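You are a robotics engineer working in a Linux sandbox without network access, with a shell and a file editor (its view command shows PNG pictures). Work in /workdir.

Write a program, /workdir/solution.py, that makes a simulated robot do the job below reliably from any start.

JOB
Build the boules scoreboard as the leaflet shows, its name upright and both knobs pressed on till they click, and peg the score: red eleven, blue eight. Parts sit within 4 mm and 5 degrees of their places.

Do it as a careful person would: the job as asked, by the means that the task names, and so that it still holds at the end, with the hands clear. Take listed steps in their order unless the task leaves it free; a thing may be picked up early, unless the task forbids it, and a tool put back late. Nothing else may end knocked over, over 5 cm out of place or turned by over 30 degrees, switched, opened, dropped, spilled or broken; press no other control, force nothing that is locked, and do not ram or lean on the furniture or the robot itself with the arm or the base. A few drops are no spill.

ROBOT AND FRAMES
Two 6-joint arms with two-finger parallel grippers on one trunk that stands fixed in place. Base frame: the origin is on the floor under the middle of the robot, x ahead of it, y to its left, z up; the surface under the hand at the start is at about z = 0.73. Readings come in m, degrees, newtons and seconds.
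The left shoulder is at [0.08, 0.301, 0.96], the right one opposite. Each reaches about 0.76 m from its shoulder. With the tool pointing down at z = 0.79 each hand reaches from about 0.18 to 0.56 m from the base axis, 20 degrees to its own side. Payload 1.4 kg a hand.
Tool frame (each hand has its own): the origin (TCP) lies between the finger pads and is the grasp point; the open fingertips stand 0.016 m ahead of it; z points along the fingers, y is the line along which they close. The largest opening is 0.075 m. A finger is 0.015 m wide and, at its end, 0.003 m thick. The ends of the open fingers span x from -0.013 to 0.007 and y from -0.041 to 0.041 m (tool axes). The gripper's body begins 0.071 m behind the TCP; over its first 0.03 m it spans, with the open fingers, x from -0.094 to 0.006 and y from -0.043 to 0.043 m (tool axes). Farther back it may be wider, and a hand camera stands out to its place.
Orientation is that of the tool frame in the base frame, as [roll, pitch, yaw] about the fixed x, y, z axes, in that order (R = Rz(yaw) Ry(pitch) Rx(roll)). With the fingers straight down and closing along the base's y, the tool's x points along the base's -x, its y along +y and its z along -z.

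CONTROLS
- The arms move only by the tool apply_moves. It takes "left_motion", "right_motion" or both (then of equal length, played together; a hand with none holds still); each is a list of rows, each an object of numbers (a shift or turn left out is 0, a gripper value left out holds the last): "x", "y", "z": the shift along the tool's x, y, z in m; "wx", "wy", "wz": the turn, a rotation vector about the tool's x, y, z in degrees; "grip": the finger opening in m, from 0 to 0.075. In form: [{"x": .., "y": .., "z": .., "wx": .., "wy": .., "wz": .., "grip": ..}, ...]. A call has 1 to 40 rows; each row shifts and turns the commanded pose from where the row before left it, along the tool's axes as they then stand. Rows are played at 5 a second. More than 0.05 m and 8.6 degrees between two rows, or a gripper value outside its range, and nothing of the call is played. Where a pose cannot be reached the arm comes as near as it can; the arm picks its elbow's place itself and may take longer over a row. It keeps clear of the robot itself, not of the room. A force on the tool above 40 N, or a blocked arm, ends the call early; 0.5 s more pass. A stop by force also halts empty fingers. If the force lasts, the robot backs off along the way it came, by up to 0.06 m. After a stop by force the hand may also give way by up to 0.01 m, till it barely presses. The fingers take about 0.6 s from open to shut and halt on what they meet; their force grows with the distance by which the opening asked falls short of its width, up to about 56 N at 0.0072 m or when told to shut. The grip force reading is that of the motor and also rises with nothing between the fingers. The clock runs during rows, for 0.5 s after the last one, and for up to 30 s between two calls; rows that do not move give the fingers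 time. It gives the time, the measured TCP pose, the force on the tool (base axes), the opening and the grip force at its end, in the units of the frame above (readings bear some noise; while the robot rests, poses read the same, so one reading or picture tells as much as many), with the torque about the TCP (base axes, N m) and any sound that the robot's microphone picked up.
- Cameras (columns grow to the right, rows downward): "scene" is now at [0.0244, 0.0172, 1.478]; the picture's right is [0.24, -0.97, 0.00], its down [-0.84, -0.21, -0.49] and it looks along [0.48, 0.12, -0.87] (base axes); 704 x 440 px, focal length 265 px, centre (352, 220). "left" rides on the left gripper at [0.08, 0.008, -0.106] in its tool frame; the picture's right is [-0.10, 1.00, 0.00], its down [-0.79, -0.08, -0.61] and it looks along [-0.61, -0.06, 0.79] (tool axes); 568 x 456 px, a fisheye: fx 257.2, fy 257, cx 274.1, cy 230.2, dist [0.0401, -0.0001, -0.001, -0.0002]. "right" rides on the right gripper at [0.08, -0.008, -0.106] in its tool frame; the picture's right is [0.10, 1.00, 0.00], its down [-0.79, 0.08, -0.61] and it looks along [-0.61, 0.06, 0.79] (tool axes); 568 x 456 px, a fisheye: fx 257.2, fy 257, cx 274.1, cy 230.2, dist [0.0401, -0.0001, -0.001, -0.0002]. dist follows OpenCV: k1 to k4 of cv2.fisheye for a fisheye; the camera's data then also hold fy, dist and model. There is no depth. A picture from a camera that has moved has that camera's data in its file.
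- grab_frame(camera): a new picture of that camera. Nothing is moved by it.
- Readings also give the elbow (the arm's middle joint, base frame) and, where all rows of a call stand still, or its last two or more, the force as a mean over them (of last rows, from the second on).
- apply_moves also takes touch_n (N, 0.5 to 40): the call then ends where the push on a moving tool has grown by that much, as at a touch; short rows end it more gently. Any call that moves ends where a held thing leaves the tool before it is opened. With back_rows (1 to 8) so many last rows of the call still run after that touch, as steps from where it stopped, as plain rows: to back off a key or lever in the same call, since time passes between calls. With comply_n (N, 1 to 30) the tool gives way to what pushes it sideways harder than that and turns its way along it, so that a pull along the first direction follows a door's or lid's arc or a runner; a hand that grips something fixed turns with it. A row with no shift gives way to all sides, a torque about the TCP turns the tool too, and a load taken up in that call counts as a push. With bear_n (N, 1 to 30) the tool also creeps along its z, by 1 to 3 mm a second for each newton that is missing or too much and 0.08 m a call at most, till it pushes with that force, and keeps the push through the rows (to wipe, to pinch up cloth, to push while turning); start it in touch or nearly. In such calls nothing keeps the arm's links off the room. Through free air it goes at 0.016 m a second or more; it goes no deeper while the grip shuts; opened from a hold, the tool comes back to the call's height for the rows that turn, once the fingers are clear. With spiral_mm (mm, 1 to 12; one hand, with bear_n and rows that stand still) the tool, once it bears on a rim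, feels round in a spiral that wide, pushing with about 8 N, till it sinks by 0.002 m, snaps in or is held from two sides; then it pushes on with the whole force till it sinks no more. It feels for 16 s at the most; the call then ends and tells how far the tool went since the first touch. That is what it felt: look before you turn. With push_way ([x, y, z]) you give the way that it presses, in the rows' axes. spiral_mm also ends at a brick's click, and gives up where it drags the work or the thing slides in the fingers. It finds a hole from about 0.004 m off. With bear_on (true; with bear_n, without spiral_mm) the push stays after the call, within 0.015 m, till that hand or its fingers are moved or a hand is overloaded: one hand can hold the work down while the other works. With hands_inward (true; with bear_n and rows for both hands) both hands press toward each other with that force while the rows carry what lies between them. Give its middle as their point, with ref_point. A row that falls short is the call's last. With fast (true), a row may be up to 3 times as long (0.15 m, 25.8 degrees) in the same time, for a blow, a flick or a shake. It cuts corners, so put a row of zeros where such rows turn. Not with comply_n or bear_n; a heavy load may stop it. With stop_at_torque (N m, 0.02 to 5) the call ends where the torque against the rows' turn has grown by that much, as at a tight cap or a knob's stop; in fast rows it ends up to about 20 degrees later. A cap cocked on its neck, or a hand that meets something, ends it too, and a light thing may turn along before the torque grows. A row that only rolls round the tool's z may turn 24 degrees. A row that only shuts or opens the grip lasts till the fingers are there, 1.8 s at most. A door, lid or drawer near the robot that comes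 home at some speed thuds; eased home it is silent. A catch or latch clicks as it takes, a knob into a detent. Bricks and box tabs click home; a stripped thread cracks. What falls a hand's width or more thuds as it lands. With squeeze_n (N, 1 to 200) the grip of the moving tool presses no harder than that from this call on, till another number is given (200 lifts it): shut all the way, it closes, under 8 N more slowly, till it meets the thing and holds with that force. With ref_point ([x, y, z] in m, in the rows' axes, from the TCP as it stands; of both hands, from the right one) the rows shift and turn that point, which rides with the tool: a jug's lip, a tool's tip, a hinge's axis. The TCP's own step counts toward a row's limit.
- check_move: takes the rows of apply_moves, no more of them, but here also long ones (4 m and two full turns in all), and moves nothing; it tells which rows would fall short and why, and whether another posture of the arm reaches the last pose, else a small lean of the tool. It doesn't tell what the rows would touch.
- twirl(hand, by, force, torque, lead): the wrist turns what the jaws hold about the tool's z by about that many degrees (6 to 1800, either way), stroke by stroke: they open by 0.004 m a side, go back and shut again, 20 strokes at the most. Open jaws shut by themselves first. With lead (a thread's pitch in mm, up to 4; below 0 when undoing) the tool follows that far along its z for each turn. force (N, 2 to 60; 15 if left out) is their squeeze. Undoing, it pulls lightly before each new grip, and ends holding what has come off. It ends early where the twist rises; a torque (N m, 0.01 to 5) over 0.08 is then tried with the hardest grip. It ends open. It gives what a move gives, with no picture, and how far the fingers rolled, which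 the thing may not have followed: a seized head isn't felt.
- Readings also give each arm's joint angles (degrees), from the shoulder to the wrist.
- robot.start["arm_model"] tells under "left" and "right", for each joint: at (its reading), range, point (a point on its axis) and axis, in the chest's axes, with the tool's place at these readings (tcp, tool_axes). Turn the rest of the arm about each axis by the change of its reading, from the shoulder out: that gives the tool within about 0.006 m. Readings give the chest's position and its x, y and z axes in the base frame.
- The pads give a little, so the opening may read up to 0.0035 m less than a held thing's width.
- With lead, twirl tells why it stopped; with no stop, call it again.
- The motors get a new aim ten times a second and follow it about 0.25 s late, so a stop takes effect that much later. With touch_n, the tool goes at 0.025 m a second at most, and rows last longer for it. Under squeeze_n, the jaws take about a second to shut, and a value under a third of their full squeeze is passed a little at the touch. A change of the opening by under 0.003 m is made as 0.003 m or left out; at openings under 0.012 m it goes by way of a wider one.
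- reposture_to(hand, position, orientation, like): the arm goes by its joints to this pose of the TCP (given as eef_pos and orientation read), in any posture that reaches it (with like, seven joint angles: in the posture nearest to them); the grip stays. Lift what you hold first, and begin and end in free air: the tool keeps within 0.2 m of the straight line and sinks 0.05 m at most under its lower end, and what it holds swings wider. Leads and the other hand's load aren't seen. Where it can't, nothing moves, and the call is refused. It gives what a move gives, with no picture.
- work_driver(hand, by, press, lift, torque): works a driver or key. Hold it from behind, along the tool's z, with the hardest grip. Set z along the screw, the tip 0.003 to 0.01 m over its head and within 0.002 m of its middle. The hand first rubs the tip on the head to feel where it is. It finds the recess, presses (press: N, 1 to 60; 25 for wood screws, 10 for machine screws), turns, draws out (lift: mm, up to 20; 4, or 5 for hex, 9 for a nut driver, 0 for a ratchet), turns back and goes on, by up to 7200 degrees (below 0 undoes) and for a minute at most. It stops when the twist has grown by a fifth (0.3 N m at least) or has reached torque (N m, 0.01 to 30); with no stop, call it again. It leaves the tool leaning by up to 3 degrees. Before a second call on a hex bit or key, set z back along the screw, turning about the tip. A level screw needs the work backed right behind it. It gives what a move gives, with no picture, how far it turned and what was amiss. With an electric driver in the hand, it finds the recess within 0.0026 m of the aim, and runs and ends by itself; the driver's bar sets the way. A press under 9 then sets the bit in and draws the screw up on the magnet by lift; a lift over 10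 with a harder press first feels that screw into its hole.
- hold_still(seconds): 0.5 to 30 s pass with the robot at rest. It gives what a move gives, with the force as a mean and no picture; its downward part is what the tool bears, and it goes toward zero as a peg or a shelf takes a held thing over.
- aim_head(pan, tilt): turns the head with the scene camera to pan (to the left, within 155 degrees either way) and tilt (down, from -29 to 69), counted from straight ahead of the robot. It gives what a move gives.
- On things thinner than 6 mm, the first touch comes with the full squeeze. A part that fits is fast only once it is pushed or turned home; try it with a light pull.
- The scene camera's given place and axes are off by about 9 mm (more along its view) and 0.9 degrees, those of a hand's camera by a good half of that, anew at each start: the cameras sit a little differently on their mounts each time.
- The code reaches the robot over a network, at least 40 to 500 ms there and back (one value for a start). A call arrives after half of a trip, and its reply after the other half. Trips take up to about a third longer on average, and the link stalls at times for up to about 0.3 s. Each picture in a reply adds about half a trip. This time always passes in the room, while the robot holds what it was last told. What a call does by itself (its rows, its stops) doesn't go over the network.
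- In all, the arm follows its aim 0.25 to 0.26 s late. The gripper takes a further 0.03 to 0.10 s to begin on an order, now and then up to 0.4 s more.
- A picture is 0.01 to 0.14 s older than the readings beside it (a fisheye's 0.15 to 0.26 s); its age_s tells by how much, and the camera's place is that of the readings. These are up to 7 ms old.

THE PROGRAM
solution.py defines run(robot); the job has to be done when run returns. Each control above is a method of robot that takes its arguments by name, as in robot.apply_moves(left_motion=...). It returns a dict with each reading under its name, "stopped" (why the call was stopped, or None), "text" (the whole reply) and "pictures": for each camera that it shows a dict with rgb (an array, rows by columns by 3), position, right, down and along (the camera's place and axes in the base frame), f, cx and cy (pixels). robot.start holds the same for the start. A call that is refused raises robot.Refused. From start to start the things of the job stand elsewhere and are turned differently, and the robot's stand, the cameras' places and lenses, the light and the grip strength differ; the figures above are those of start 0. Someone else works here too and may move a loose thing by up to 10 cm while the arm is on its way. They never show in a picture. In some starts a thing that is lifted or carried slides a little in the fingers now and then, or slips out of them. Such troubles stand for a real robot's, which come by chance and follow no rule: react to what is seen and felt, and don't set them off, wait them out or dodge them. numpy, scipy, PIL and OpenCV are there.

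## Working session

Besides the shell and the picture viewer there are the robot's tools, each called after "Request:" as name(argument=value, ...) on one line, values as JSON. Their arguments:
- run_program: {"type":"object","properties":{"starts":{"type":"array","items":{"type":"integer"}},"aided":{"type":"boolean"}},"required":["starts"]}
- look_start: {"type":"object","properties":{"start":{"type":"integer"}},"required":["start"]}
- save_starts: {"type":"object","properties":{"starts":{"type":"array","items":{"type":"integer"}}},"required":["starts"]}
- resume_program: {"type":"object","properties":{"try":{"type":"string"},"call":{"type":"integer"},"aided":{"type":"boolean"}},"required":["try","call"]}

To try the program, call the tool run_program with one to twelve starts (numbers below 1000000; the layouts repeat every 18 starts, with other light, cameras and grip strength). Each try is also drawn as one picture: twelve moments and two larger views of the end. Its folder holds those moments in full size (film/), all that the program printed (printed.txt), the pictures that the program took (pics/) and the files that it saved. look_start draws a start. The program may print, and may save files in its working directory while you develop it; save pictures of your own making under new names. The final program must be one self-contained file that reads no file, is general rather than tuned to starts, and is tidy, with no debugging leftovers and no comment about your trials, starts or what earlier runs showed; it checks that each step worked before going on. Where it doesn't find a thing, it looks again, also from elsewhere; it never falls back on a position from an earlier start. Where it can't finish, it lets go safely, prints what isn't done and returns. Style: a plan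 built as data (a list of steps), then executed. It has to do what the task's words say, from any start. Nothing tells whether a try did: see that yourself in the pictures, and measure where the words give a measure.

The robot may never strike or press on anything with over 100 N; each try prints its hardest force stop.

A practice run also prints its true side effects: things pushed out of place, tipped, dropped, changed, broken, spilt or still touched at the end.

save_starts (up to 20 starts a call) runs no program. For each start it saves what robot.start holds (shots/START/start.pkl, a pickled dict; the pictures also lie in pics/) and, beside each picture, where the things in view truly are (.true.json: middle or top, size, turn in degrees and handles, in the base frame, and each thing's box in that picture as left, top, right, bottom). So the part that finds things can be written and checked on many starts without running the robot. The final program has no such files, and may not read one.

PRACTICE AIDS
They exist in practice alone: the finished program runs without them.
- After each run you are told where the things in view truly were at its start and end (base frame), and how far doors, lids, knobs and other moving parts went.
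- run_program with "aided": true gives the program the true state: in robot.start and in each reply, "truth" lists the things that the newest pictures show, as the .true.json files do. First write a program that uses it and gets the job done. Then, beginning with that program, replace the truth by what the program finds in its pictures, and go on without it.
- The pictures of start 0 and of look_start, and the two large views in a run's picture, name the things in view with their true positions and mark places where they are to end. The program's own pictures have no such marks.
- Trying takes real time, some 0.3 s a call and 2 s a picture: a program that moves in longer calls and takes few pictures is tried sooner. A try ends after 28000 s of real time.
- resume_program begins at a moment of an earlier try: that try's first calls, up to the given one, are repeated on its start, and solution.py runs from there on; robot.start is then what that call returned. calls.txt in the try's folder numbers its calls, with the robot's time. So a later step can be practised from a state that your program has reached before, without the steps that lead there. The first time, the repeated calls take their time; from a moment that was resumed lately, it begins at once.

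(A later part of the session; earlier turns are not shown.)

```bash
cd /workdir; cat src/e_arms.py
```

```text
# ---------------------------------------------------------------- the arms

def read_pose(reply, hand):
    T = move(reply[hand + "_eef_pos"])
    T[:3, :3] = Rotation.from_euler("xyz", reply[hand + "_orientation"], degrees=True).as_matrix()
    return T


def hand_spheres(*gaps):
    """Spheres round the fingers at some openings, the palm and the camera, in the tool's frame."""
    rows = []
    for gap, (z, far, thick), side in itertools.product(gaps, FINGER_PROFILE, (-1, 1)):
        rows += [(x, side * (gap / MM + thick) / 2, z, thick / 2) for x in np.linspace(far + thick / 2, 8 - thick / 2, 3)]
    rows += [(x, y, -85, 25) for x in (-73, -43, -13) for y in (-23, 0, 23)]
    rows += [(-44, 0, z, 38) for z in (-125, -155, -185)]
    rows += [(x, 0, -122, 19) for x in (5, 30, 55)] + [(86, y, -117, 21) for y in (-7, 7)]
    return np.array(rows) * MM


def hand_berth():
    """The spheres that the robot keeps off its own body; it gives the back of the palm a wider berth."""
    spheres = hand_spheres(OPEN)
    spheres[:, 3] += 0.012 * (spheres[:, 0] < -0.07)
    return spheres[(spheres[:, 3] > 0.018) | (np.arange(len(spheres)) % 3 == 0)]


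class Arm:
    """An arm with its hand and camera. Each joint is a spring with friction, so its command has to lead it."""
    STIFFNESS = np.array([1.4, 1.4, 1.4, 0.175, 0.175, 0.175])      # N m a degree
    FRICTION = np.array([0.2, 0.3, 0.32, 0.33, 0.3, 0.28])          # degrees
    MOST_LEAD = np.array([7.3, 12.2, 12.2])

    def __init__(self, kalman, start, hand):
        self.hand, self.chain = hand, Chain(start, hand)
        self.order = self.chain.angles(read_pose(start, hand))
        self.trim, self.burden, self.grip = np.zeros(6), 0.0, None
        self.joints = Joints(kalman, self.chain, self.order)
        self.jitter = Frame(kalman, self.joints)
        self.tool = Frame(kalman, self.jitter, covariance=spread(0.8, 0.25))
        mount = CAMERA_MOUNTS[hand]
        self.camera = Frame(kalman, self.tool, mount, spread((5, 2.5, 5), 0.35, inv(mount)))
        self.jaws = Body(kalman, "jaws", Kind(jaw_shape(hand), "dark", [], SAME))
        self.jaws.parent, self.jaws.rel, self.load = self.tool, np.eye(4), None
        self.read(start)

    def read(self, reply):
        self.joints.read(self.chain.angles(read_pose(reply, self.hand)))
        self.jitter.settle(self.joints, np.eye(4), spread(0.12, 0.04))
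        self.gap = reply[self.hand + "_finger_gap"]

    @property
    def q(self):
        return self.joints.true

    @property
    def hold(self):
        """The tool's pose on its load; a foot that has drooped in the fingers comes level again as it is set down."""
        return self.grip if self.load.kind is KINDS["foot"] else inv(self.load.rel)

    def angles(self, T):
        """True joint angles for true poses of the tool."""
        return self.chain.angles(move(-self.joints.values[:3]) @ T @ inv(self.tool.rel))

    def pose(self, q):
        return move(self.joints.values[:3]) @ self.chain.pose(q) @ self.tool.rel

    def polar(self, outward, radius, z, lean, roll=0.0):
        """Joint angles for a place round the arm's base, turned outward from straight ahead."""
        return self.angles(shift(*self.chain.base[:2]) @ turn(Z, -self.chain.side * outward) @ shift(radius, 0, z)
                           @ hand_axes(0, lean, roll))

    def spheres(self, q, hand, as_read=False):
        """Centres and radii along the arm, from the shoulder to the given spheres of the hand."""
        shoulder, elbow, end, wrist, tool = self.chain.links(q + (self.joints.q - self.q) * as_read)
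        parts = [(shoulder, [(0, 0, z, 0.052) for z in np.linspace(0, self.chain.upper, 6)]),
                 (elbow, [(x, 0, 0, 0.05) for x in np.linspace(0.05, self.chain.fore, 5)]),
                 (end, [(self.chain.neck, 0, z, 0.038) for z in (0.025, 0.065)]), (tool, hand)]
        centres = np.concatenate([apply(T, np.array(rows)[:, :3]) for T, rows in parts], -2)
        return centres + self.joints.values[:3] * (not as_read), np.concatenate([np.array(rows)[:, 3] for _, rows in parts])

    def solids(self):
        """What of the arm can hide things from a camera."""
        shoulder, elbow, end, _, _ = move(self.joints.values[:3]) @ np.array(self.chain.links(self.q))
        return ([(LIMB, shoulder @ turn(Y, -90)), (LIMB, elbow), (WRIST, end), (PALM, self.tool.pose)]
                + [(shape, self.tool.pose @ shift(y=side * self.gap / 2)) for side, shape in FINGERS.items()])

    def strain(self, q, force, point):
        """The leads at which the joints press with a force at a point of the tool."""
        lever = self.chain.pose(q)[:3, :3] @ point
        return np.degrees(self.chain.jacobian(q)).T @ np.r_[force, np.cross(lever, force)] / self.STIFFNESS

    def strength(self, q):
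        """The newtons with which the tool can press down before the elbow or the wrist counts as blocked."""
        _, elbow, end, wrist, tool = self.chain.links(q)
        levers = [np.abs(np.cross(tool[..., :3, 3] - T[..., :3, 3], T[..., :3, axis])[..., 2]) + 1e-3
                  for T, axis in ((elbow, 1), (end, 1), (wrist, 2))]
        return (self.MOST_LEAD * self.STIFFNESS[2:5] / np.stack(levers, -1)).min(-1)

    def bias(self, q):
        """The leads that hold the arm and its load still."""
        return self.trim + (self.strain(q, self.burden * Z, self.load.rel[:3] @ np.r_[self.load.shape.middle, 1]) if self.load else 0)

    def friction(self, q):
        """The shoulder's grows with the weight that it holds out."""
        return self.FRICTION * (1 + np.eye(6)[1] * ramp(q[1], -20, 100) * 2.2)

    def orders(self, path, rubs=True):
        """The commands that make the joints follow a path of true angles."""
        orders, last = [], self.joints.q
        way = np.clip((self.order - last - self.bias(self.q)) / self.friction(last), -1, 1) * rubs
        for true in path:
            q = self.joints.reading_for(true)
            moves = np.abs(q - last) > 0.025
            way, last = np.where(moves, np.sign(q - last) * rubs, way), np.where(moves, q, last)
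            orders.append(last + way * self.friction(q) + self.bias(true))
        return np.array(orders)

    def rows(self, orders):
        """Rows for commands, with the command that each one leads to; long steps are split."""
        rows, last = [], self.order
        for order in np.clip(orders, self.chain.low + 0.3, self.chain.high - 0.3):
            distance, degrees = apart(self.chain.pose(last), self.chain.pose(order))
            for q in np.linspace(last, order, 2 + int(max(distance / 0.046, degrees / 8)))[1:]:
                step, last = untwist(inv(self.chain.pose(last)) @ self.chain.pose(q)), q
                rows.append((dict(zip(("x", "y", "z", "wx", "wy", "wz"), np.r_[step[:3], np.degrees(step[3:])].tolist())), q))
        return rows


# ---------------------------------------------------------------- the table as it is known

LOOSE = spread((12, 12, 0.2), (0.1, 0.1, 12))
NUDGED = spread((4, 4, 0.1), (0.05, 0.05, 4))
LAID = spread((2, 2, 0.2), (0.1, 0.1, 2))
LEVELS = TABLE + np.array([0, FOOT_TOP * MM])


def at_rest(body, pose):
    """The nearest pose in which a thing lies still; a round thing is spun about its axis to suit."""
    if body.kind is KINDS["jack"]:
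        pose = move(pose[:3, 3])
    elif body.kind.twins is ROUND and abs(pose[2, 2]) < 0.9:
        pose = pose @ turn(Z, heading(pose[2, :2]) + 90)
    rest = max(body.kind.rests, key=lambda rest: rest[2, :3] @ pose[2, :3])
    R, middle = (pose @ inv(rest))[:3, :3], apply(pose, body.shape.middle)
    level = min(LEVELS[:1 + body.tumbled], key=lambda level: abs(level + apply(rest, body.shape.middle)[2] - middle[2]))
    return shift(*middle[:2], level) @ turn(Z, heading(R[:2, 0] + (R[1, 1], -R[0, 1]))) @ rest


def on_table(pose, covariance):
    """A covariance in the table's axes, in those of a pose."""
    R = np.kron(np.eye(2), pose[:3, :3].T)
    return R @ covariance @ R.T


def in_pads(grip, mm, degrees):
    """The covariance of a held thing that slides and swivels between the pads by about so much."""
    return adjoint(grip) @ spread((mm, 0.15 * mm, mm), (0.15 * degrees, degrees, 0.15 * degrees)) @ adjoint(grip).T


class World:
    """The robot's link, its cameras and all things on the table."""

    def __init__(self, robot):
        self.robot, self.kalman, self.whites, self.clicks = robot, Filter(), {}, 0
        self.arms = [Arm(self.kalman, robot.start, hand) for hand in HANDS]
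        self.cameras = {arm.hand: arm.camera for arm in self.arms}
        self.cameras["scene"] = Frame(self.kalman, None, Picture(robot.start["pictures"]["scene"]).given, spread((6, 6, 9), 0.7))
        self.things = {name: Body(self.kalman, name, KINDS[kind]) for name, kind in PARTS.items()}
        for name, place in IN_HOLDER.items():
            self.things[name].settle(self.things["holder"], move(np.array(place) * MM), spread((1, 0.6, 0.4), (1, 0.5, 0.5)))
        for hand in HANDS:
            self.track(View(self, self.cameras[hand], robot.start["pictures"][hand]))

    def known(self):
        return [body for body in self.things.values() if body.known]

    def family(self, body):
        return [body] + [other for other in self.things.values() if other is not body and other.rides_on(body)]

    def call(self, control, **arguments):
        try:
            reply = getattr(self.robot, control)(**arguments)
        except self.robot.Refused as refusal:
            raise Trouble(str(refusal)) from refusal
        for arm in self.arms:
            arm.read(reply)
        self.clicks += any(word in str(reply.get("heard")) for word in ("snap", "click"))
        return reply

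    def hides(self, eye, points, but=()):
        solids = [(body.shape, body.pose, 0.0005) for body in self.known() if body not in but]
        solids += [(shape, T, 0.0015) for shape, T in [(TRUNK, np.eye(4))] + self.arms[0].solids() + self.arms[1].solids()]
        hidden = np.zeros(len(points), bool)
        for shape, T, grow in solids:
            T = inv(T)
            hidden |= shape.hides(apply(T, eye), apply(T, points), grow)
        return hidden

    def look(self, *cameras):
        """New pictures, with all known things matched in them."""
        self.call("hold_still", seconds=0.5)
        pictures = [self.robot.grab_frame(camera=camera)["pictures"][camera] for camera in cameras]
        views = [View(self, self.cameras[camera], data) for camera, data in zip(cameras, pictures)]
        for body in self.things.values():
            body.fits = []
        for view in views:
            self.track(view)
        for arm in self.arms:
            if arm.load:
                self._follow_load(arm.load, sorted(views, key=lambda view: view.camera is not arm.camera))
        return views

    def track(self, view):
        for arm in self.arms:
            if view.camera is arm.camera and arm.gap > OPEN - 0.001 and not arm.load:
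                self._learn(view, arm.jaws, view.fit(arm.jaws))
        # The clearest things come first, since each one tells better where the camera is.
        fits = [(view.fit(body), body) for body in self.known() if all(body is not arm.load for arm in self.arms)]
        for _, body in sorted([pair for pair in fits if pair[0]], key=lambda pair: -pair[0].merit):
            self._follow(view, body)

    def _learn(self, view, body, fit):
        if fit and fit.length >= 20:
            body.fits.append(fit)
            if fit.quality > FAIR and fit.surprise < 30:
                trust = 0.05 if body.kind is KINDS["leaflet"] else float(ramp(fit.quality, 0.25, 0.6))
                self.kalman.update(view.coupling(body), trust * fit.H, trust * fit.b)

    def _follow(self, view, body):
        """Matches a thing that may have been nudged."""
        fit = view.fit(body)
        if fit and fit.length > 50 and (fit.quality < 0.55 or fit.surprise > 20):
            leeway = spread(1.5, 2) if body.parent else on_table(body.pose, NUDGED)
            other = view.fit(body, leeway)
            if other and other.quality > max(fit.quality + 0.1 * (fit.surprise <= 20) - 0.02, 0.5) and other.surprise < 16:
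                body.loosen(leeway)
                fit = other
        self._learn(view, body, fit)

    def _follow_load(self, body, views):
        """Matches a held thing, which is only taken to have slid where the pictures together clearly speak for that."""
        doubts = {view: view.doubt(body) for view in views}

        def story(order, leeway):
            pose, surprise = body.pose, 0.0
            for view in order:
                fit = view.match(body, pose, leeway + doubts[view])
                if fit and fit.length >= 20 and fit.quality > FAIR:
                    pose, surprise = pose @ twist(fit.shift), surprise + fit.surprise
                    leeway = np.linalg.solve(np.eye(6) + leeway @ fit.H, leeway)
            fits = filter(None, (view.match(body, pose, 0.2 * doubts[view]) for view in views))
            return sum(fit.merit for fit in fits) - 0.1 * surprise, pose, leeway

        fits = filter(None, (view.fit(body) for view in views))
        if any(fit.length > 40 and (fit.quality < 0.6 or fit.surprise > 12) for fit in fits):
            slides = [story(order, in_pads(inv(body.rel), 4 * scale, 7 * scale))
                      for scale in (1, 2.5) for order in itertools.permutations(views)]
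            merit, pose, leeway = max(slides, key=lambda slide: slide[0])
            if merit > story(views, np.zeros((6, 6)))[0] + 1.6:
                body.rel = inv(body.parent.pose) @ pose
                body.loosen(leeway)
        for view in views:
            self._learn(view, body, view.fit(body))

    def lay(self, body, pose, covariance):
        """Takes a thing to lie loose in a pose, with a covariance in the table's axes."""
        body.settle(None, pose, on_table(pose, covariance))

    def merit(self, body):
        """Above 0 where the newest pictures showed it where it is thought to be, and 0 if they couldn't show it."""
        return sum(fit.merit for fit in body.fits if fit.length > 25)

    def _seeds(self, view, body, rest, level, near):
        """Poses on a level where the picture has the thing's stuff in the thing's size."""
        pitch = 0.003
        outline = apply(rest, corners(*body.shape.blocks[0]))
        half = np.abs(outline[:, :2]).max(0)
        height = np.interp(0.7 if half.max() > 0.02 else 0.45, (0, 1), (outline[:, 2].min(), outline[:, 2].max()))
        x, y = np.meshgrid(np.arange(0.0, 0.9, pitch), np.arange(-0.55, 0.85, pitch))
        points = np.dstack([x, y, np.full(x.shape, level + height)])
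        pixels = view.pixels(points)
        stuff, plain, dark = (sample(view.picture.likeness(cue), pixels) for cue in (body.kind.cue, "plain", "dark"))
        if body.kind.cue in SHADES:
            disc = cv2.getStructuringElement(cv2.MORPH_ELLIPSE, (2 * int(half.min() / pitch) + 11,) * 2)
            stuff = np.minimum(cv2.morphologyEx(stuff, cv2.MORPH_TOPHAT, disc), 1) * np.maximum(plain, 0.5)
        elif body.kind.cue == "brown":
            stuff *= ramp(dark, 0.5, 1.5)
        u, v = np.meshgrid(*[span(norm(half) + 0.012, pitch)] * 2)
        yaws = np.arange(0, 180, 15) if half.max() > 0.02 else np.zeros(1)
        scores = []
        for yaw in np.radians(yaws):
            out = np.maximum(np.abs(u * math.cos(yaw) + v * math.sin(yaw)) - half[0], np.abs(v * math.cos(yaw) - u * math.sin(yaw)) - half[1])
            inside, rim = out < -0.001, (out > 0.003) & (out < 0.012)
            scores.append(cv2.filter2D(stuff, -1, inside / inside.sum() - rim / rim.sum()) * cv2.filter2D(plain + 0.5, -1, rim / rim.sum()))
        best = np.max(scores, 0) * view.picture.shows(pixels) * (np.hypot(x - near[0], y - near[1]) < near[2])
        size = 2 * int(max(half.min(), 0.012) / pitch) + 1
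        rows, columns = np.nonzero((best == cv2.dilate(best, np.ones((size, size)))) & (best > 0.15))
        spots = points[rows, columns]
        reach = np.min([norm(spots[:, :2] - arm.chain.base[:2], axis=1) for arm in self.arms], 0)
        borne = (np.abs(apply(inv(self.things["foot"].pose), spots)[:, :2]) < (0.112, 0.054)).all(1) | (level == TABLE)
        free = borne & view.sees(spots, self.family(body)) & (reach < 0.7 + 0.2 * (not body.kind.grips)) & ((spots[:, 0] > 0.17) | (np.abs(spots[:, 1]) > 0.45))
        ways = (0, 180) if len(yaws) > 1 else (0,) if abs(rest[2, 2]) > 0.9 else range(0, 360, 60)
        return [shift(spots[k, 0], spots[k, 1], level) @ turn(Z, yaws[np.argmax(scores, 0)[rows[k], columns[k]]] + way) @ rest
                for k in np.argsort(-best[rows, columns] * free)[:min(free.sum(), 8 if len(ways) == 1 else 4)] for way in ways]

    def best_guess(self, body, views, guesses, loose=False):
        """The pose that the pictures speak for most, or None; each guess has a view, a pose and a covariance."""
        family, found = self.family(body), []
        before = body.parent, body.rel, [member.known for member in family]
        body.parent = None
        for member in family:
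            member.known = True
        for view, pose, covariance in guesses:
            body.rel = pose
            fit = view.match(body, pose, covariance)
            if fit and fit.quality > FAIR:
                body.rel = pose @ twist(fit.shift)
                if not (loose and self.crowded(body, body.rel, -0.004)):
                    fits = [other.match(member, member.pose, spread(1.5, 1)) for other in views for member in family]
                    found.append((sum(fit.merit for fit in fits if fit), body.rel))
        body.parent, body.rel = before[:2]
        for member, known in zip(family, before[2]):
            member.known = known
        merit, pose = max(found, key=lambda pair: pair[0], default=(0, None))
        return pose if merit > 0.05 * (norm(np.ptp(body.shape.blocks[0], axis=0)) / MM) ** 0.65 else None

    def adopt(self, body, views):
        """Follows a thing that was found anew."""
        for member in self.family(body):
            member.known, member.fits = True, []
        for member, view in itertools.product(self.family(body), views):
            self._follow(view, member)

    def search(self, body, views, near=(0.4, 0.1, 1.0)):
        """Looks for a thing lying loose near a place (x, y, radius); whether it was found."""
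        size = norm(np.ptp(body.shape.blocks[0], axis=0))
        wide = spread((7, 7, 0.2), (0.1, 0.1, 20)) if size < 0.06 else LOOSE
        rests = body.kind.rests if body.tumbled else body.kind.rests[:1]
        levels = LEVELS[:1 + (body.tumbled and size < 0.08)]
        guesses = [(view, pose, on_table(pose, wide)) for view, rest, level in itertools.product(views, rests, levels)
                   for pose in self._seeds(view, body, rest, level, near)]
        pose = self.best_guess(body, views, guesses, loose=True)
        if pose is not None:
            self.lay(body, pose, LOOSE if size > 0.2 else spread((8, 8, 0.2), (0.5, 0.5, 10)))
            self.adopt(body, views)
        return pose is not None

    def spot(self, body, views, parent, poses, covariance):
        """Looks for a thing in some poses on another; whether it was found."""
        pose = self.best_guess(body, views, [(view, pose, covariance) for view in views for pose in poses])
        if pose is not None:
            body.settle(parent, inv(parent.pose) @ pose, covariance)
            self.adopt(body, views)
        return pose is not None

    def crowded(self, body, poses, margin, others=None):
        """Whether a thing in these poses comes nearer than a margin to others."""
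        spheres = body.shape.spheres()
        others = [other for other in self.known() if not other.rides_on(body)] if others is None else others
        blocks = [(other.pose, *block) for other in others for block in other.shape.blocks]
        return distances(apply(poses, spheres[:, :3]), spheres[:, 3], blocks) < margin


def distances(centres, radii, blocks):
    """For each set of spheres, the least gap to any of the blocks (pose, low, high), up to 5 cm."""
    points, sizes = centres.reshape(-1, 3), np.broadcast_to(radii, centres.shape[:-1]).ravel()
    gaps = np.full(len(points), 0.05)
    for T, low, high in blocks:
        middle, half = apply(T, (low + high) / 2), (high - low) / 2
        extent = np.abs(T[:3, :3]) @ half + 0.05
        k = np.nonzero(points[:, 2] - sizes < middle[2] + extent[2])[0]
        k = k[(np.abs(points[k, :2] - middle[:2]) - sizes[k, None] < extent[:2]).all(1)]
        if len(k):
            out = np.abs((points[k] - middle) @ T[:3, :3]) - half
            gaps[k] = np.minimum(gaps[k], norm(np.maximum(out, 0), axis=1) + np.minimum(out.max(1), 0) - sizes[k])
    return gaps.reshape(centres.shape[:-1]).min(-1)
```

```bash
cd /workdir; cat src/f_paths.py src/i_plan.py
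```

```text
# ---------------------------------------------------------------- paths and moves

STRIDE = np.array([7, 7, 6, 4, 3, 2]) * MM      # about how far a degree of each joint moves the hand
STANDOFF = 0.045                                # from where the fingers go straight to a thing


def blocks_of(solids, grow=0.0):
    return [(T, low - grow, high + grow) for shape, T in solids for low, high in shape.blocks]


class Space:
    """What an arm has to keep clear of: the table, some things, the robot and perhaps the other arm."""
    BERTH = hand_berth()

    def __init__(self, arm, gaps, things, other=None, load=None):
        self.arm, self.spheres = arm, hand_spheres(*gaps)
        if load:
            spheres = load.shape.spheres()
            self.spheres = np.vstack([self.spheres, np.c_[apply(load.rel, spheres[:, :3]), 1.2 * spheres[:, 3]]])
        self.blocks = blocks_of([(thing.shape, thing.pose) for thing in things]) + blocks_of(other.solids() if other else [], 0.012)

    def gaps(self, q, tips_down=False):
        """The least gaps to the things and the table; with tips_down the fingers may just touch the table."""
        centres, radii = self.arm.spheres(q, self.spheres)
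        heights = centres[..., 2] - radii - TABLE
        if tips_down:
            heights[(radii < 0.006) & (heights > -0.0005)] = 1.0
        radii = radii + 0.003 * (radii > 0.018)
        return np.minimum(heights.min(-1) - 0.003, distances(centres, radii, self.blocks))

    def freedom(self, q):
        """Above 0 where the arm is off its joints' limits, the trunk and itself."""
        centres, radii = self.arm.spheres(q, self.BERTH, as_read=True)
        trunk = distances(centres[..., 8:, :], radii[8:], blocks_of([(TRUNK, np.eye(4))]))
        own = norm(centres[..., 11:, None, :] - centres[..., None, :5, :], axis=-1) - radii[11:, None] - radii[:5]
        limits = self.arm.chain.slack(q + self.arm.joints.q - self.arm.q)
        return np.minimum(np.minimum(trunk - 0.008, own.min((-1, -2)) - 0.004), (limits - 2) * 0.003)

    def excess(self, q, margin):
        return np.minimum(self.gaps(q) - margin, self.freedom(q))

    def _waypoints(self, ends, count, random):
        """Joint angles near the ends and between them: some with the hand shifted, some with the arm drawn in."""
        q = ends[0] + np.clip(random.uniform(-0.4, 1.4, (count, 1)), 0, 1) * (ends[1] - ends[0])
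        sizes, normal, uniform = random.uniform(0.05, 1, (count, 1)), random.normal, random.uniform
        steps = normal(size=(count, 3)) * 0.05 + uniform(0, 0.25, (count, 1)) * Z
        shifted = self.arm.angles(move(sizes * steps) @ self.arm.pose(q) @ move(-sizes * uniform(0, 0.15, (count, 1)) * Z))
        tucked = np.c_[q[:, 0], uniform(-30, 10, count), uniform(70, 120, count), uniform(20, 70, count), np.full(count, 90), q[:, 5]]
        return np.vstack([shifted, q + sizes * (tucked - q)]) + np.tile(sizes, (2, 1)) * normal(size=(2 * count, 6)) * (5, 3, 3, 8, 10, 12)

    def route(self, start, goal, random):
        """The corners of a clear way in joint angles, with the widest of some margins that there is a way for."""
        ends = np.array([start, goal])

        def length(*way):
            return norm(np.diff(way, axis=0) * STRIDE, axis=1).sum() + 0.05 * len(way)

        def clear(a, b):
            q = np.linspace(a, b, int(norm((b - a) * STRIDE) / 0.008) + 2)
            # Where an end is tight, the way has to widen from there.
            needed = (tight + 0.15 * norm((q[:, None] - ends) * STRIDE, axis=-1)).min(1)
            return (self.excess(q, margin) > np.minimum(needed, 0)).all()

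        def cut(way):
            far = next((k for k in range(len(way) - 1, 1, -1) if clear(way[0], way[k])), 1)
            return way if len(way) < 3 else way[:1] + cut(way[far:])

        for margin, count in ((0.025, 50), (0.015, 80), (0.008, 250), (0.002, 400)):
            tight = self.excess(ends, margin) - 0.002
            if clear(start, goal):
                return ends
            nodes, trees, found = self._waypoints(ends, count, random), ([[start]], [[goal]]), []
            for node in random.permutation(nodes[self.excess(nodes, margin) > 0]):
                ways = [next((way + [node] for way in sorted(tree, key=lambda way: length(way[-1], node))[:2] if clear(way[-1], node)), None)
                        for tree in trees]
                if all(ways):
                    found.append(cut(ways[0] + ways[1][-2::-1]))
                    if len(found) == 5:
                        break
                else:
                    for tree, way in zip(trees, ways):
                        tree += [way] if way else []
            if found:
                return min(found, key=lambda way: length(*way))
        raise NoWay("no clear way")


def eased(distance, degrees, pace):
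    """The shares of a way that start and end gently; pace 1 is the fastest."""
    count = math.ceil(max(distance / 0.036, degrees / 6.2, 1e-6) / pace * math.pi / 2 + 0.5)
    return (1 - np.cos(np.linspace(0, math.pi, count + 1)[1:])) / 2


class Mover:
    """Moves the arms through the world."""

    def __init__(self, world):
        self.world, self.random = world, np.random.default_rng(1)

    def other(self, arm):
        return self.world.arms[arm is self.world.arms[0]]

    def space(self, arm):
        return Space(arm, [arm.gap], [thing for thing in self.world.known() if thing is not arm.load], self.other(arm), arm.load)

    def play(self, arm, orders):
        """Sends commands to an arm; the last reply."""
        steps = arm.rows(orders)
        for k in range(0, len(steps), 40):
            rows, orders = zip(*steps[k:k + 40])
            reply = self.world.call("apply_moves", **{arm.hand + "_motion": list(rows)})
            arm.order = orders[-1]
            if reply["stopped"] or "out of reach" in reply["text"]:
                arm.order = arm.joints.q
                raise Trouble(reply["stopped"] or "out of reach")
        return reply

    def fingers(self, arm, gap, **options):
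        reply = self.world.call("apply_moves", **{arm.hand + "_motion": [{"grip": float(min(gap, OPEN))}]}, **options)
        if reply["stopped"] or "out of reach" in reply["text"]:
            arm.order = arm.joints.q
        return reply

    def travel(self, arm, goal):
        """Goes to joint angles round all that is in the way."""
        if norm((goal - arm.q) * STRIDE) < 0.012:
            return
        pace = 1.0 if not arm.load else 0.4 if arm.load.kind is KINDS["foot"] else 0.65
        ends, path = self.space(arm).route(arm.q, goal, self.random), []
        for a, b in zip(ends, ends[1:]):
            poses = arm.pose(np.linspace(a, b, 11))
            path += [a + (b - a) * share for share in eased(*10 * np.max(apart(poses[1:], poses[:-1]), 1), pace)]
        arm.trim = np.zeros(6)
        self.play(arm, arm.orders(path))

    def straight(self, arm, pose, pace):
        path = arm.angles(between(arm.tool.pose, pose, eased(*apart(arm.tool.pose, pose), pace)))
        if not arm.chain.can_follow(np.vstack([arm.q, path]) + arm.joints.q - arm.q):
            raise NoWay("out of reach")
        return path

    def glide(self, arm, pose, pace=0.25):
        """Goes straight to a pose of the tool; the last reply."""
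        return self.play(arm, arm.orders(self.straight(arm, pose, pace)))

    def approach(self, arm, pose, tolerance):
        """Glides to a pose, and drives on those joints that friction has left short, unless the table is met."""
        ways = np.sign(arm.angles(pose) - arm.q)
        for _ in range(4):
            if self.glide(arm, pose)[arm.hand + "_force"][2] > 6:
                return self.relax(arm)
            if apart(pose, arm.tool.pose)[0] < tolerance:
                return
            errors = np.clip(arm.angles(pose) - arm.q, -1, 1)
            arm.trim, ways = arm.trim + 0.6 * errors * (np.sign(errors) == ways), np.sign(errors)

    def back_off(self, arm):
        """Draws open fingers back from a thing, or slides them off it aslant where there is no room for that."""
        space, turns = self.space(arm), turn(Y, [0, 25, -25, 50, -50, 75, -75])
        poses = arm.tool.pose @ turns @ shift(z=-STANDOFF) @ inv(turns)
        for k in np.argsort(space.excess(arm.angles(poses), -0.003) < 0, kind="stable"):
            try:
                return self.glide(arm, poses[k])
            except NoWay:
                continue

    def settle(self, arm, pose, tolerance, way, point=(0, 0, 0)):
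        """Lines a point of the tool up with a pose along a way, in free air; a dying tremble frees the joints of their friction."""
        tremble = np.linspace(3, 0, 12)[:, None] * (-1) ** np.arange(12)[:, None] * arm.friction(arm.q)
        for gain in (0.7, 0.5, 0.3):
            miss = apply(pose, point) - apply(arm.tool.pose, point)
            if norm(miss - 0.6 * (miss @ way) * way) < tolerance and apart(pose, arm.tool.pose)[1] < 0.3 + 0.3 * tolerance / MM:
                break
            orders = arm.orders(self.straight(arm, pose, 0.25), rubs=False)
            self.play(arm, np.vstack([orders, orders[-1] + tremble]))
            arm.trim = arm.trim + gain * np.clip(arm.angles(pose) - arm.q, -2, 2)

    def stir(self, arm, pose, point, way, force, radius, sway):
        """Bears on a point of the tool along a way, while it circles round its place and the tool sways about it (degrees: tilt, spin)."""
        time = np.arange(24) + self.random.uniform(0, 100)
        swell = np.interp(np.arange(24), [0, 14, 20, 23], [0.4, 1, 1, 0.2])
        centre, sideways = apply(pose, point), circle(way, 1)[0]
        offsets, tilts = (turn(way, time * rate)[:, :3, :3] @ sideways * swell[:, None] for rate in (45, -33))
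        spins = swell * np.sin(time * 1.25)
        sways = np.array([twist(np.r_[0, 0, 0, np.radians(sway[0] * tilt + sway[1] * spin * way)]) for tilt, spin in zip(tilts, spins)])
        path = arm.angles(move(centre + radius * offsets) @ sways @ move(-centre) @ pose)
        self.play(arm, arm.orders(path) + ramp(np.arange(1, 25), 0, 4)[:, None] * arm.strain(path[0], force * way, point))

    def relax(self, arm, force=0 * Z):
        """Lets whatever the hand touches take its load, and presses on it with no more than a force."""
        arm.burden = 0.0
        order = arm.joints.q + arm.trim + arm.strain(arm.q, force, np.zeros(3))
        self.play(arm, np.linspace(arm.order, order, 3 + int(np.abs(arm.order - order).max() / 3))[1:])

    def park(self, arm):
        self.travel(arm, arm.polar(80, 0.2, 0.99, 10))

    def viewpoints(self, arm, point, distance, space):
        """Joint angles at which an arm's camera has a point in clear view past its fingers, and the camera's poses."""
        count, uniform = 2500, self.random.uniform
        axes = hand_axes(heading(point - arm.chain.base) + uniform(-60, 60, count), uniform(-25, 85, count), uniform(-70, 70, count))
        sight = unit(np.c_[uniform(-0.4, 0.4, count), uniform(-0.65, -0.1, count), np.ones(count)]) * distance * uniform(0.8, 1.6, (count, 1))
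        q = arm.angles(move(point) @ axes @ move(-apply(arm.camera.rel, sight)))
        q = q[arm.chain.slack(q) > 6]
        q = q[space.excess(q, 0.03) > 0]
        return q, arm.pose(q) @ arm.camera.rel

    def observe(self, arm, points, across, avoid=(), thing=None):
        """Brings an arm's camera to see some points, looking across the line of sight from another place; whether it could."""
        space, centre = self.space(arm), np.mean(points, 0)
        space.blocks += blocks_of(avoid, 0.005)
        q, cameras = self.viewpoints(arm, centre, 0.17 + 0.4 * norm(points[-1] - points[0]), space)
        seen, eyes = apply(inv(cameras), points), cameras[:, :3, 3]
        sights = unit(centre - eyes)
        scores = ramp(angle(seen, Z), 46, 36).min(1) * ramp(seen[..., 1] / seen[..., 2], 0.3, 0).min(1) / norm(seen, axis=-1).max(1)
        scores *= (norm(np.cross(sights, unit(centre - across)), axis=1) + 0.4) * ramp(-sights[:, 2], -0.3, 0.35) * ramp(-sights[:, 2], 1.4, 0.7)
        probes = np.vstack([point + 0.008 * circle(Z, 6) + 0.004 * Z for point in points])
        best = np.argsort(-scores)[:60]
        scores = [scores[k] * (0.1 + np.mean(~self.world.hides(eyes[k], probes, [self.other(arm).load, thing]))) for k in best]
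        for k in best[np.argsort(scores)[::-1][:3]]:
            try:
                self.travel(arm, q[k])
                return True
            except NoWay:
                continue
        return False


# ---------------------------------------------------------------- the plan

@dataclass(eq=False)
class Step:
    words: str
    action: object           # what the job does,
    check: object            # and how it tells that this is done
    arguments: tuple = ()


def placing(words, name):
    return Step(words, Job.place, Job.is_placed, (name,))


PLAN = [
    Step("look over the table", Job.survey, Job.is_surveyed),
    Step("know where all parts are", Job.find, Job.knows_all),
    Step("choose the board's site", Job.choose_site, Job.has_site),
    Step("make room for the board", Job.clear_site, Job.has_room),
    placing("lay the foot ready", "foot"),
    placing("stand the red post on the left", "red post"),
    placing("stand the blue post on the right", "blue post"),
    placing("slide the slate between the posts", "slate"),
    placing("put the name bar on, upright", "name bar"),
    placing("press the left knob on till it clicks", "first knob"),
    placing("press the right knob on till it clicks", "second knob"),
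    placing("stand the chalk in its hole", "chalk"),
    placing("lay the jack on its ring", "jack"),
    placing(f"peg red {SCORE['red']}", "first peg"),
    placing(f"peg blue {SCORE['blue']}", "second peg"),
    Step("look the board over", Job.inspect, Job.is_inspected),
]
TRIES = 8


def execute(job, plan):
    """Does the first step that isn't done, again and again; the steps that are left when one has had all its tries."""
    tries, farthest = Counter(), 0
    while True:
        left = list(itertools.dropwhile(lambda step: step.check(job, *step.arguments), plan))
        if len(plan) - len(left) > farthest:
            tries, farthest = Counter(), len(plan) - len(left)
        if not left or tries[left[0]] == TRIES:
            return left
        step = left[0]
        tries[step] += 1
        try:
            for arm in job.world.arms:
                if arm.load:
                    job.look_at_load(arm, arm.hand)
            step.action(job, *step.arguments)
        except Trouble as trouble:
            print(f"{step.words}: {trouble}")


def run(robot):
    job = Job(World(robot))
    try:
        left = execute(job, PLAN)
    finally:
        job.stand_down()
    left = [step.words for step in left if not step.check(job, *step.arguments)]
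    print("Not done: " + "; ".join(left) if left else "The board is built and the score is pegged.")
```

```bash
cd /workdir; cat src/g_grips.py
```

```text
# ---------------------------------------------------------------- the board, and grips that lead there

@dataclass
class Seat:
    """A part's place on the board."""
    pose: np.ndarray         # in the foot's frame
    bases: tuple = ()        # the parts that it goes into
    depth: float = 0.0       # how far it goes in
    tips: tuple = ((0, 0, 0),)       # the part's points that go in first
    sway: tuple = (0.8, 0.0)         # degrees of tilt and spin that help it in
    touch: float = 1.5       # newtons with which it feels for the hole
    way: tuple = (0, 0, -1)  # in the part's frame
    slides: tuple = (0.0,)   # how far short of its place it may be let go
    clicks: bool = False


def make_seats():
    """In the leaflet's order."""
    posts = {colour + " post": move(mortise(colour) * MM) for colour in SIDE}
    centre = sum(posts.values()) / 2
    seats = {"foot": Seat(np.eye(4), depth=0.02)}
    seats.update({name: Seat(pose, ("foot",), TENON * MM, [-TENON * MM * Z], (0.8, 1.5)) for name, pose in posts.items()})
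    seats["slate"] = Seat(centre, tuple(posts), POST_HEIGHT * MM, [-0.041 * X, 0.041 * X], (0.3, 1.2), 1.0,
                          slides=(0, 0.01, 0.02, 0.03, 0.045))
    seats["name bar"] = Seat(centre @ shift(z=POST_HEIGHT * MM), tuple(posts), 0.034, [-0.065 * X, 0.065 * X], (0.5, 0.8))
    for number, (name, pose) in zip(("first", "second"), posts.items()):
        seats[number + " knob"] = Seat(pose @ shift(z=(POST_HEIGHT + BAR_HEIGHT) * MM), (name,), 0.010, clicks=True)
    seats["chalk"] = Seat(move(np.r_[CHALK_HOLE, FOOT_TOP - 18] * MM), ("foot",), 0.018, touch=1.0)
    seats["jack"] = Seat(move(np.r_[RING, 41.5] * MM), ("foot",), 0.004, [-0.0145 * Z], touch=0.8)
    for number, colour, (name, pose) in zip(("first", "second"), SIDE, posts.items()):
        seats[number + " peg"] = Seat(pose @ move(score_hole(SCORE[colour]) * MM) @ LYING, (name,), 0.016, [0.016 * Z],
                                      touch=0.7, way=Z)
    return seats


SEATS = make_seats()
LIFT, REGRASP = 0.03, 5.0


class Stop:
    """Where a part is taken or left: its equally good poses, their ways out, and whether it is pressed there."""

    def __init__(self, kind, pose, out=LIFT * Z, slides=(0.0,), pressed=False):
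        slides = np.repeat(slides, len(kind.twins))
        self.twins = np.resize(kind.twins, (len(slides), 4, 4))
        self.poses = move(slides[:, None] * unit(out)) @ pose @ self.twins
        self.outs, self.slides, self.pressed = out - slides[:, None] * unit(out), slides, pressed
        self.things = None       # what stands round it, where that isn't what stands there now


def seat_stop(name, pose, slides=None):
    seat = SEATS[name]
    return Stop(KINDS[PARTS[name]], pose, -pose[:3, :3] @ seat.way * (seat.depth + 0.02), slides or seat.slides, seat.clicks)


@dataclass
class Leg:
    """One carry of a part: the grip is on the part turned by twin; it ends in one of a stop's poses."""
    arm: Arm
    grip: Grip
    twin: np.ndarray
    stop: Stop
    choice: int


class Transfer:
    """Finds the arm and grip that take a part to its goal, by way of free spots on the table where need be.

    Costs are kept in rows with a column for each arm and grip. Reserve keeps the joints so many more degrees off their limits.
    """

    def __init__(self, arms, body, things, reserve=0.0):
        self.arms, self.body, self.things = arms, body, [thing for thing in things if thing is not body]
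        self.holder = next((arm for arm in arms if arm.load is body), None)
        grips = list(body.kind.grips) + ([Grip(self.holder.hold, self.holder.gap, 0.0)] if self.holder else [])
        self.columns, self.grips = list(itertools.product(arms, grips)), np.array([grip.pose for grip in grips])
        self.widths = np.array([grip.width for grip in grips])
        bulky = hand_spheres()
        fits = distances(apply(self.grips, bulky[:, :3]), bulky[:, 3], blocks_of([(body.shape, np.eye(4))])) > 0.003
        self.fixed = np.tile([grip.cost if fit else np.inf for grip, fit in zip(grips, fits)], 2)
        for failed, pose in body.failures:
            self.fixed += np.concatenate([3 * (arm is failed) * ramp(apart(pose, self.grips)[1], 45, 0) for arm in arms])
        # Limits are eased for a part in the hand, which never sits quite as it was planned.
        self.reserve, self.ease = (-2.0, 0.002) if self.holder else (reserve, 0.0)
        if self.holder:
            self.fixed[[len(grips) - 1, -1]] = np.inf

    def costs(self, stop, exact=True, wanted=None):
        """The cost of each column at a stop, and its best pose; only exact ones heed what is in the way."""
        tools = stop.poses[:, None] @ self.grips
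        wanted = np.ones(len(self.columns), bool) if wanted is None else wanted
        table = np.full((len(tools), 2, len(self.grips)), np.inf)
        for (k, some), width in itertools.product(enumerate(wanted.reshape(2, -1)), np.unique(self.widths)):
            rows, columns = np.nonzero((tools[..., 2, 2] < 0.35) & some & (self.widths == width))
            if len(rows):
                table[rows, k, columns] = self._costs(self.arms[k], width, tools[rows, columns], stop.outs[rows], stop, exact)
        table = table.reshape(len(tools), -1) + stop.slides[:, None] / 0.012
        return table.min(0), table.argmin(0)

    def _costs(self, arm, width, tools, outs, stop, exact):
        """The cost of tool poses at a stop: of the worst place on the part's way out and on the open fingers' way back."""
        opening, things = min(width + 2 * self.body.kind.spare, OPEN), stop.things or self.things
        spaces = Space(arm, [width, opening], things), Space(arm, [opening], things)
        lowest = (tools[:, 2, :3] @ spaces[1].spheres[:, :3].T - spaces[1].spheres[:, 3]).min(-1) + tools[:, 2, 3]
        cost = np.where(lowest > TABLE - 0.0005 - self.ease, 0.0, np.inf)
        for back, out in [(0, 0), (0, 1), (1, 0), (0, 0.2), (0.4, 0), (0, 0.5)][:6 if exact else 2]:
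            live, space = np.isfinite(cost), spaces[back > 0]
            q = arm.angles(move(out * outs[live]) @ tools[live] @ shift(z=-back * STANDOFF))
            slack = arm.chain.slack(q) - self.reserve
            here = np.where(slack > 4, 2 * ramp(slack, 22, 4) + np.abs(q[:, 4] - 90) / 60 + np.abs(q[:, 5]) / 200, np.inf)
            k = np.isfinite(here)
            if stop.pressed and not back + out:
                here[k] += 12 * ramp(arm.strength(q[k]), 28, 12)
            if exact and k.any():
                gaps, freedom = space.gaps(q[k], tips_down=True), space.freedom(q[k]) - 0.001 * self.reserve
                clear = (gaps > 0.001 - self.ease) & (freedom > 0)
                here[k] += np.where(clear, 2 * ramp(gaps, 0.012, 0) + ramp(freedom, 0.015, 0), np.inf)
            cost[live] = np.maximum(cost[live], here)
        return cost

    def source(self):
        """The cost of having the part in each column's grip, and the twin to take."""
        body = self.body
        if self.holder:
            held = [arm is self.holder and grip is self.columns[-1][1] for arm, grip in self.columns]
            return np.where(held, 0, np.inf), np.zeros(len(held), int)
        costs, twins = self.costs(seat_stop(body.name, body.pose, [0.0]) if body.seated else Stop(body.kind, body.pose))
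        return costs + self.fixed, twins

    def outlook(self, rough):
        """About the cost of having the part in each column's grip, after regrasps at spots with these rough costs."""
        held = self.source()[0]
        for _ in range(2 if len(rough) else 0):
            held = np.minimum(held, (rough + (rough + held).min(1, keepdims=True)).min(0) + self.fixed + REGRASP)
        return held

    def plan(self, goal, spots, direct=True):
        """The next leg of the way; spots gives the free spots when they are needed."""
        (start, twins), stops, tables = self.source(), [goal], [self.costs(goal)]
        column, best = int(np.argmin(start + tables[0][0])), 0
        if not direct or (start + tables[0][0])[column] > REGRASP + 4:
            stops += spots()
            tables += [self.costs(stop, exact=False) for stop in stops[1:]]
            column, best = self._detour(start, stops, tables, direct)
        return Leg(*self.columns[column], self.body.kind.twins[twins[column]], stops[best], tables[best][1][column])

    def anywhere(self, spots):
        """The easiest leg to one of some spots."""
        start, twins = self.source()
        rough = [(start + self.costs(stop, False, np.isfinite(start))[0]).min() for stop in spots]
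        for k in np.argsort(rough)[:60]:
            end, choices = self.costs(spots[k], True, np.isfinite(start))
            column = int(np.argmin(start + end))
            if np.isfinite((start + end)[column]):
                return Leg(*self.columns[column], self.body.kind.twins[twins[column]], spots[k], choices[column])
        raise NoGrip("no grip moves the " + self.body.name)

    def _detour(self, start, stops, tables, direct):
        """The first column and stop of the cheapest way with up to three regrasps; stops get exact when they are chosen."""
        exact = {0}
        while True:
            C = np.array([table[0] for table in tables])
            levels = [np.r_[0, np.full(len(C) - 1, np.inf)]]
            for _ in range(3):
                onward = (C + levels[-1][:, None]).min(0)
                levels.append(np.r_[0, (C[1:] + onward + self.fixed).min(1) + REGRASP])
            entry, chain = start, []
            for level in levels[::-1]:
                totals = C + level[:, None] + entry
                totals[0] += 0 if direct or chain else np.inf
                stop, column = np.unravel_index(np.argmin(totals), totals.shape)
                if np.isinf(totals[stop, column]):
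                    raise NoGrip("no grip takes the " + self.body.name + " to its place")
                chain.append((int(column), int(stop)))
                entry = C[stop] + self.fixed
                if stop == 0:
                    break
            rough = {stop for _, stop in chain} - exact
            if not rough:
                return chain[0]
            for stop in rough:
                tables[stop] = self.costs(stops[stop])
            exact |= rough


@dataclass(eq=False)
class Ghost:
    """A shape where a thing is going to be."""
    shape: Shape
    pose: np.ndarray


WORK_ROOM = Shape().box((-150, -95, 0), (150, 110, 220))


class Table:
    """The stretch of table that the things stand on, with a hand's width more at its ends, and the board's site on it."""

    def __init__(self, world, random):
        self.world, self.random, self.site = world, random, None
        points = np.vstack([apply(thing.pose, corners(*block))[:, :2] for thing in world.known() for block in thing.shape.blocks])
        inner, along = 0.8 * points + 0.1 * (points.min(0) + points.max(0)), 0.16 * world.things["leaflet"].pose[:2, 0]
        self.bounds = ConvexHull(np.vstack([points, inner + along, inner - along])).equations

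    def carries(self, body, poses):
        points = apply(poses, corners(*body.shape.blocks[0]))[..., :2]
        return (points @ self.bounds[:, :2].T + self.bounds[:, 2]).max((-1, -2)) < 0.02

    def fixtures(self):
        return [thing for thing in self.world.known() if not thing.kind.grips or thing.parent is self.world.things["holder"]]

    def loose(self):
        """The parts that lie on the table, but for the foot."""
        return [body for body in self.world.known() if body.kind.grips and body.parent is None and body.name != "foot"]

    def standing(self, name, site):
        """What will stand round a part when its turn has come."""
        before = list(SEATS)[:list(SEATS).index(name)]
        return ([thing for thing in self.fixtures() if thing.name not in before + [name]]
                + [Ghost(KINDS[PARTS[other]].shape, site @ SEATS[other].pose) for other in before])

    def in_the_way(self, body, sites):
        """Whether a loose thing lies where the board is to be built; those that go in first may lie closer."""
        spheres = body.shape.spheres()
        centres = apply(inv(sites) @ body.pose, spheres[:, :3])
        shape, margin = (KINDS["foot"].shape, 0.025) if "post" in body.name else (WORK_ROOM, 0.0)
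        return distances(centres, spheres[:, 3], blocks_of([(shape, np.eye(4))])) < margin

    def spots(self, body, count=240, rest=None):
        """Free places to lay a part down in, by default in its usual way; the slate can't be taken up from the table."""
        if body.name == "slate" and rest is None:
            return []
        x, y, yaw = self.random.uniform((0.1, -0.5, 0), (0.65, 0.7, 360), (30000, 3)).T
        poses = shift(x, y, TABLE) @ turn(Z, yaw) @ (body.kind.rests[0] if rest is None else rest)
        poses = poses[self.carries(body, poses)]
        others = [thing for thing in self.world.known() if thing is not body]
        if self.site is not None and body.name != "foot":
            others = others + [Ghost(KINDS["foot"].shape if "post" in body.name else WORK_ROOM, self.site)]
        return [Stop(body.kind, pose) for pose in poses[~self.world.crowded(body, poses, 0.03, others)][:count]]

    def choose_site(self):
        """Where all parts go in most easily, and the fewest have to be moved; the foot's own place is the first site."""
        things, fixtures = self.world.things, self.fixtures()
        x, y, yaw = grid(np.arange(0.34, 0.54, 0.02), np.arange(-0.2, 0.55, 0.025), np.arange(-150, 10, 10))
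        sites = shift(x, y, TABLE) @ turn(Z, yaw)
        sites = sites[self.carries(things["foot"], sites) & ~self.world.crowded(things["foot"], sites, 0.04, fixtures)]
        sites = np.concatenate([[at_rest(things["foot"], things["foot"].pose)], sites])
        moving = REGRASP * (sum(self.in_the_way(body, sites) for body in self.loose()) + (np.arange(len(sites)) > 0))
        transfers = {name: Transfer(self.world.arms, things[name], fixtures, 3.0) for name in SEATS}
        rough = {name: np.array([transfers[name].costs(stop, False)[0] for stop in self.spots(things[name], 60)]) for name in SEATS}
        outlooks = {name: transfers[name].outlook(rough[name]) for name in SEATS}

        def cost(name, site, exact):
            transfer, outlook = transfers[name], outlooks[name]
            transfer.things = self.standing(name, site)
            if exact and not (things[name] in self.loose() and self.in_the_way(things[name], site)):
                outlook = transfer.outlook(rough[name])
            goal = seat_stop(name, site @ SEATS[name].pose)
            return min((transfer.costs(goal, exact, np.isfinite(outlook))[0] + outlook).min(), 60)

        totals, order = moving, ["slate", "red post", "blue post", "foot"]
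        for names, keep in ((order[:1], 500), (order[1:], 200), ([name for name in SEATS if name not in order], 200)):
            totals = totals + [sum(cost(name, site, False) for name in names) for site in sites]
            best = np.argsort(totals)[:keep]
            sites, totals, moving = sites[best], totals[best], moving[best]
        # What a site turns out to cost more than was thought, its neighbours will too.
        exact, least = np.zeros(len(sites), bool), totals[0]
        while not exact[np.argmin(totals)] and (exact.sum() < 12 or totals[exact].min() > least + 45) and exact.sum() < 40:
            k = np.argmin(totals)
            distance, degrees = apart(sites, sites[k])
            more = moving[k] + sum(cost(name, sites[k], True) for name in SEATS) - totals[k]
            totals = totals + min(more, 25) * np.exp(-(distance / 0.04) ** 2 - (degrees / 20) ** 2) * ~exact
            totals[k] += max(more - 25, 0)
            exact[k] = True
        self.site = sites[np.argmin(np.where(exact, totals, np.inf))]
```

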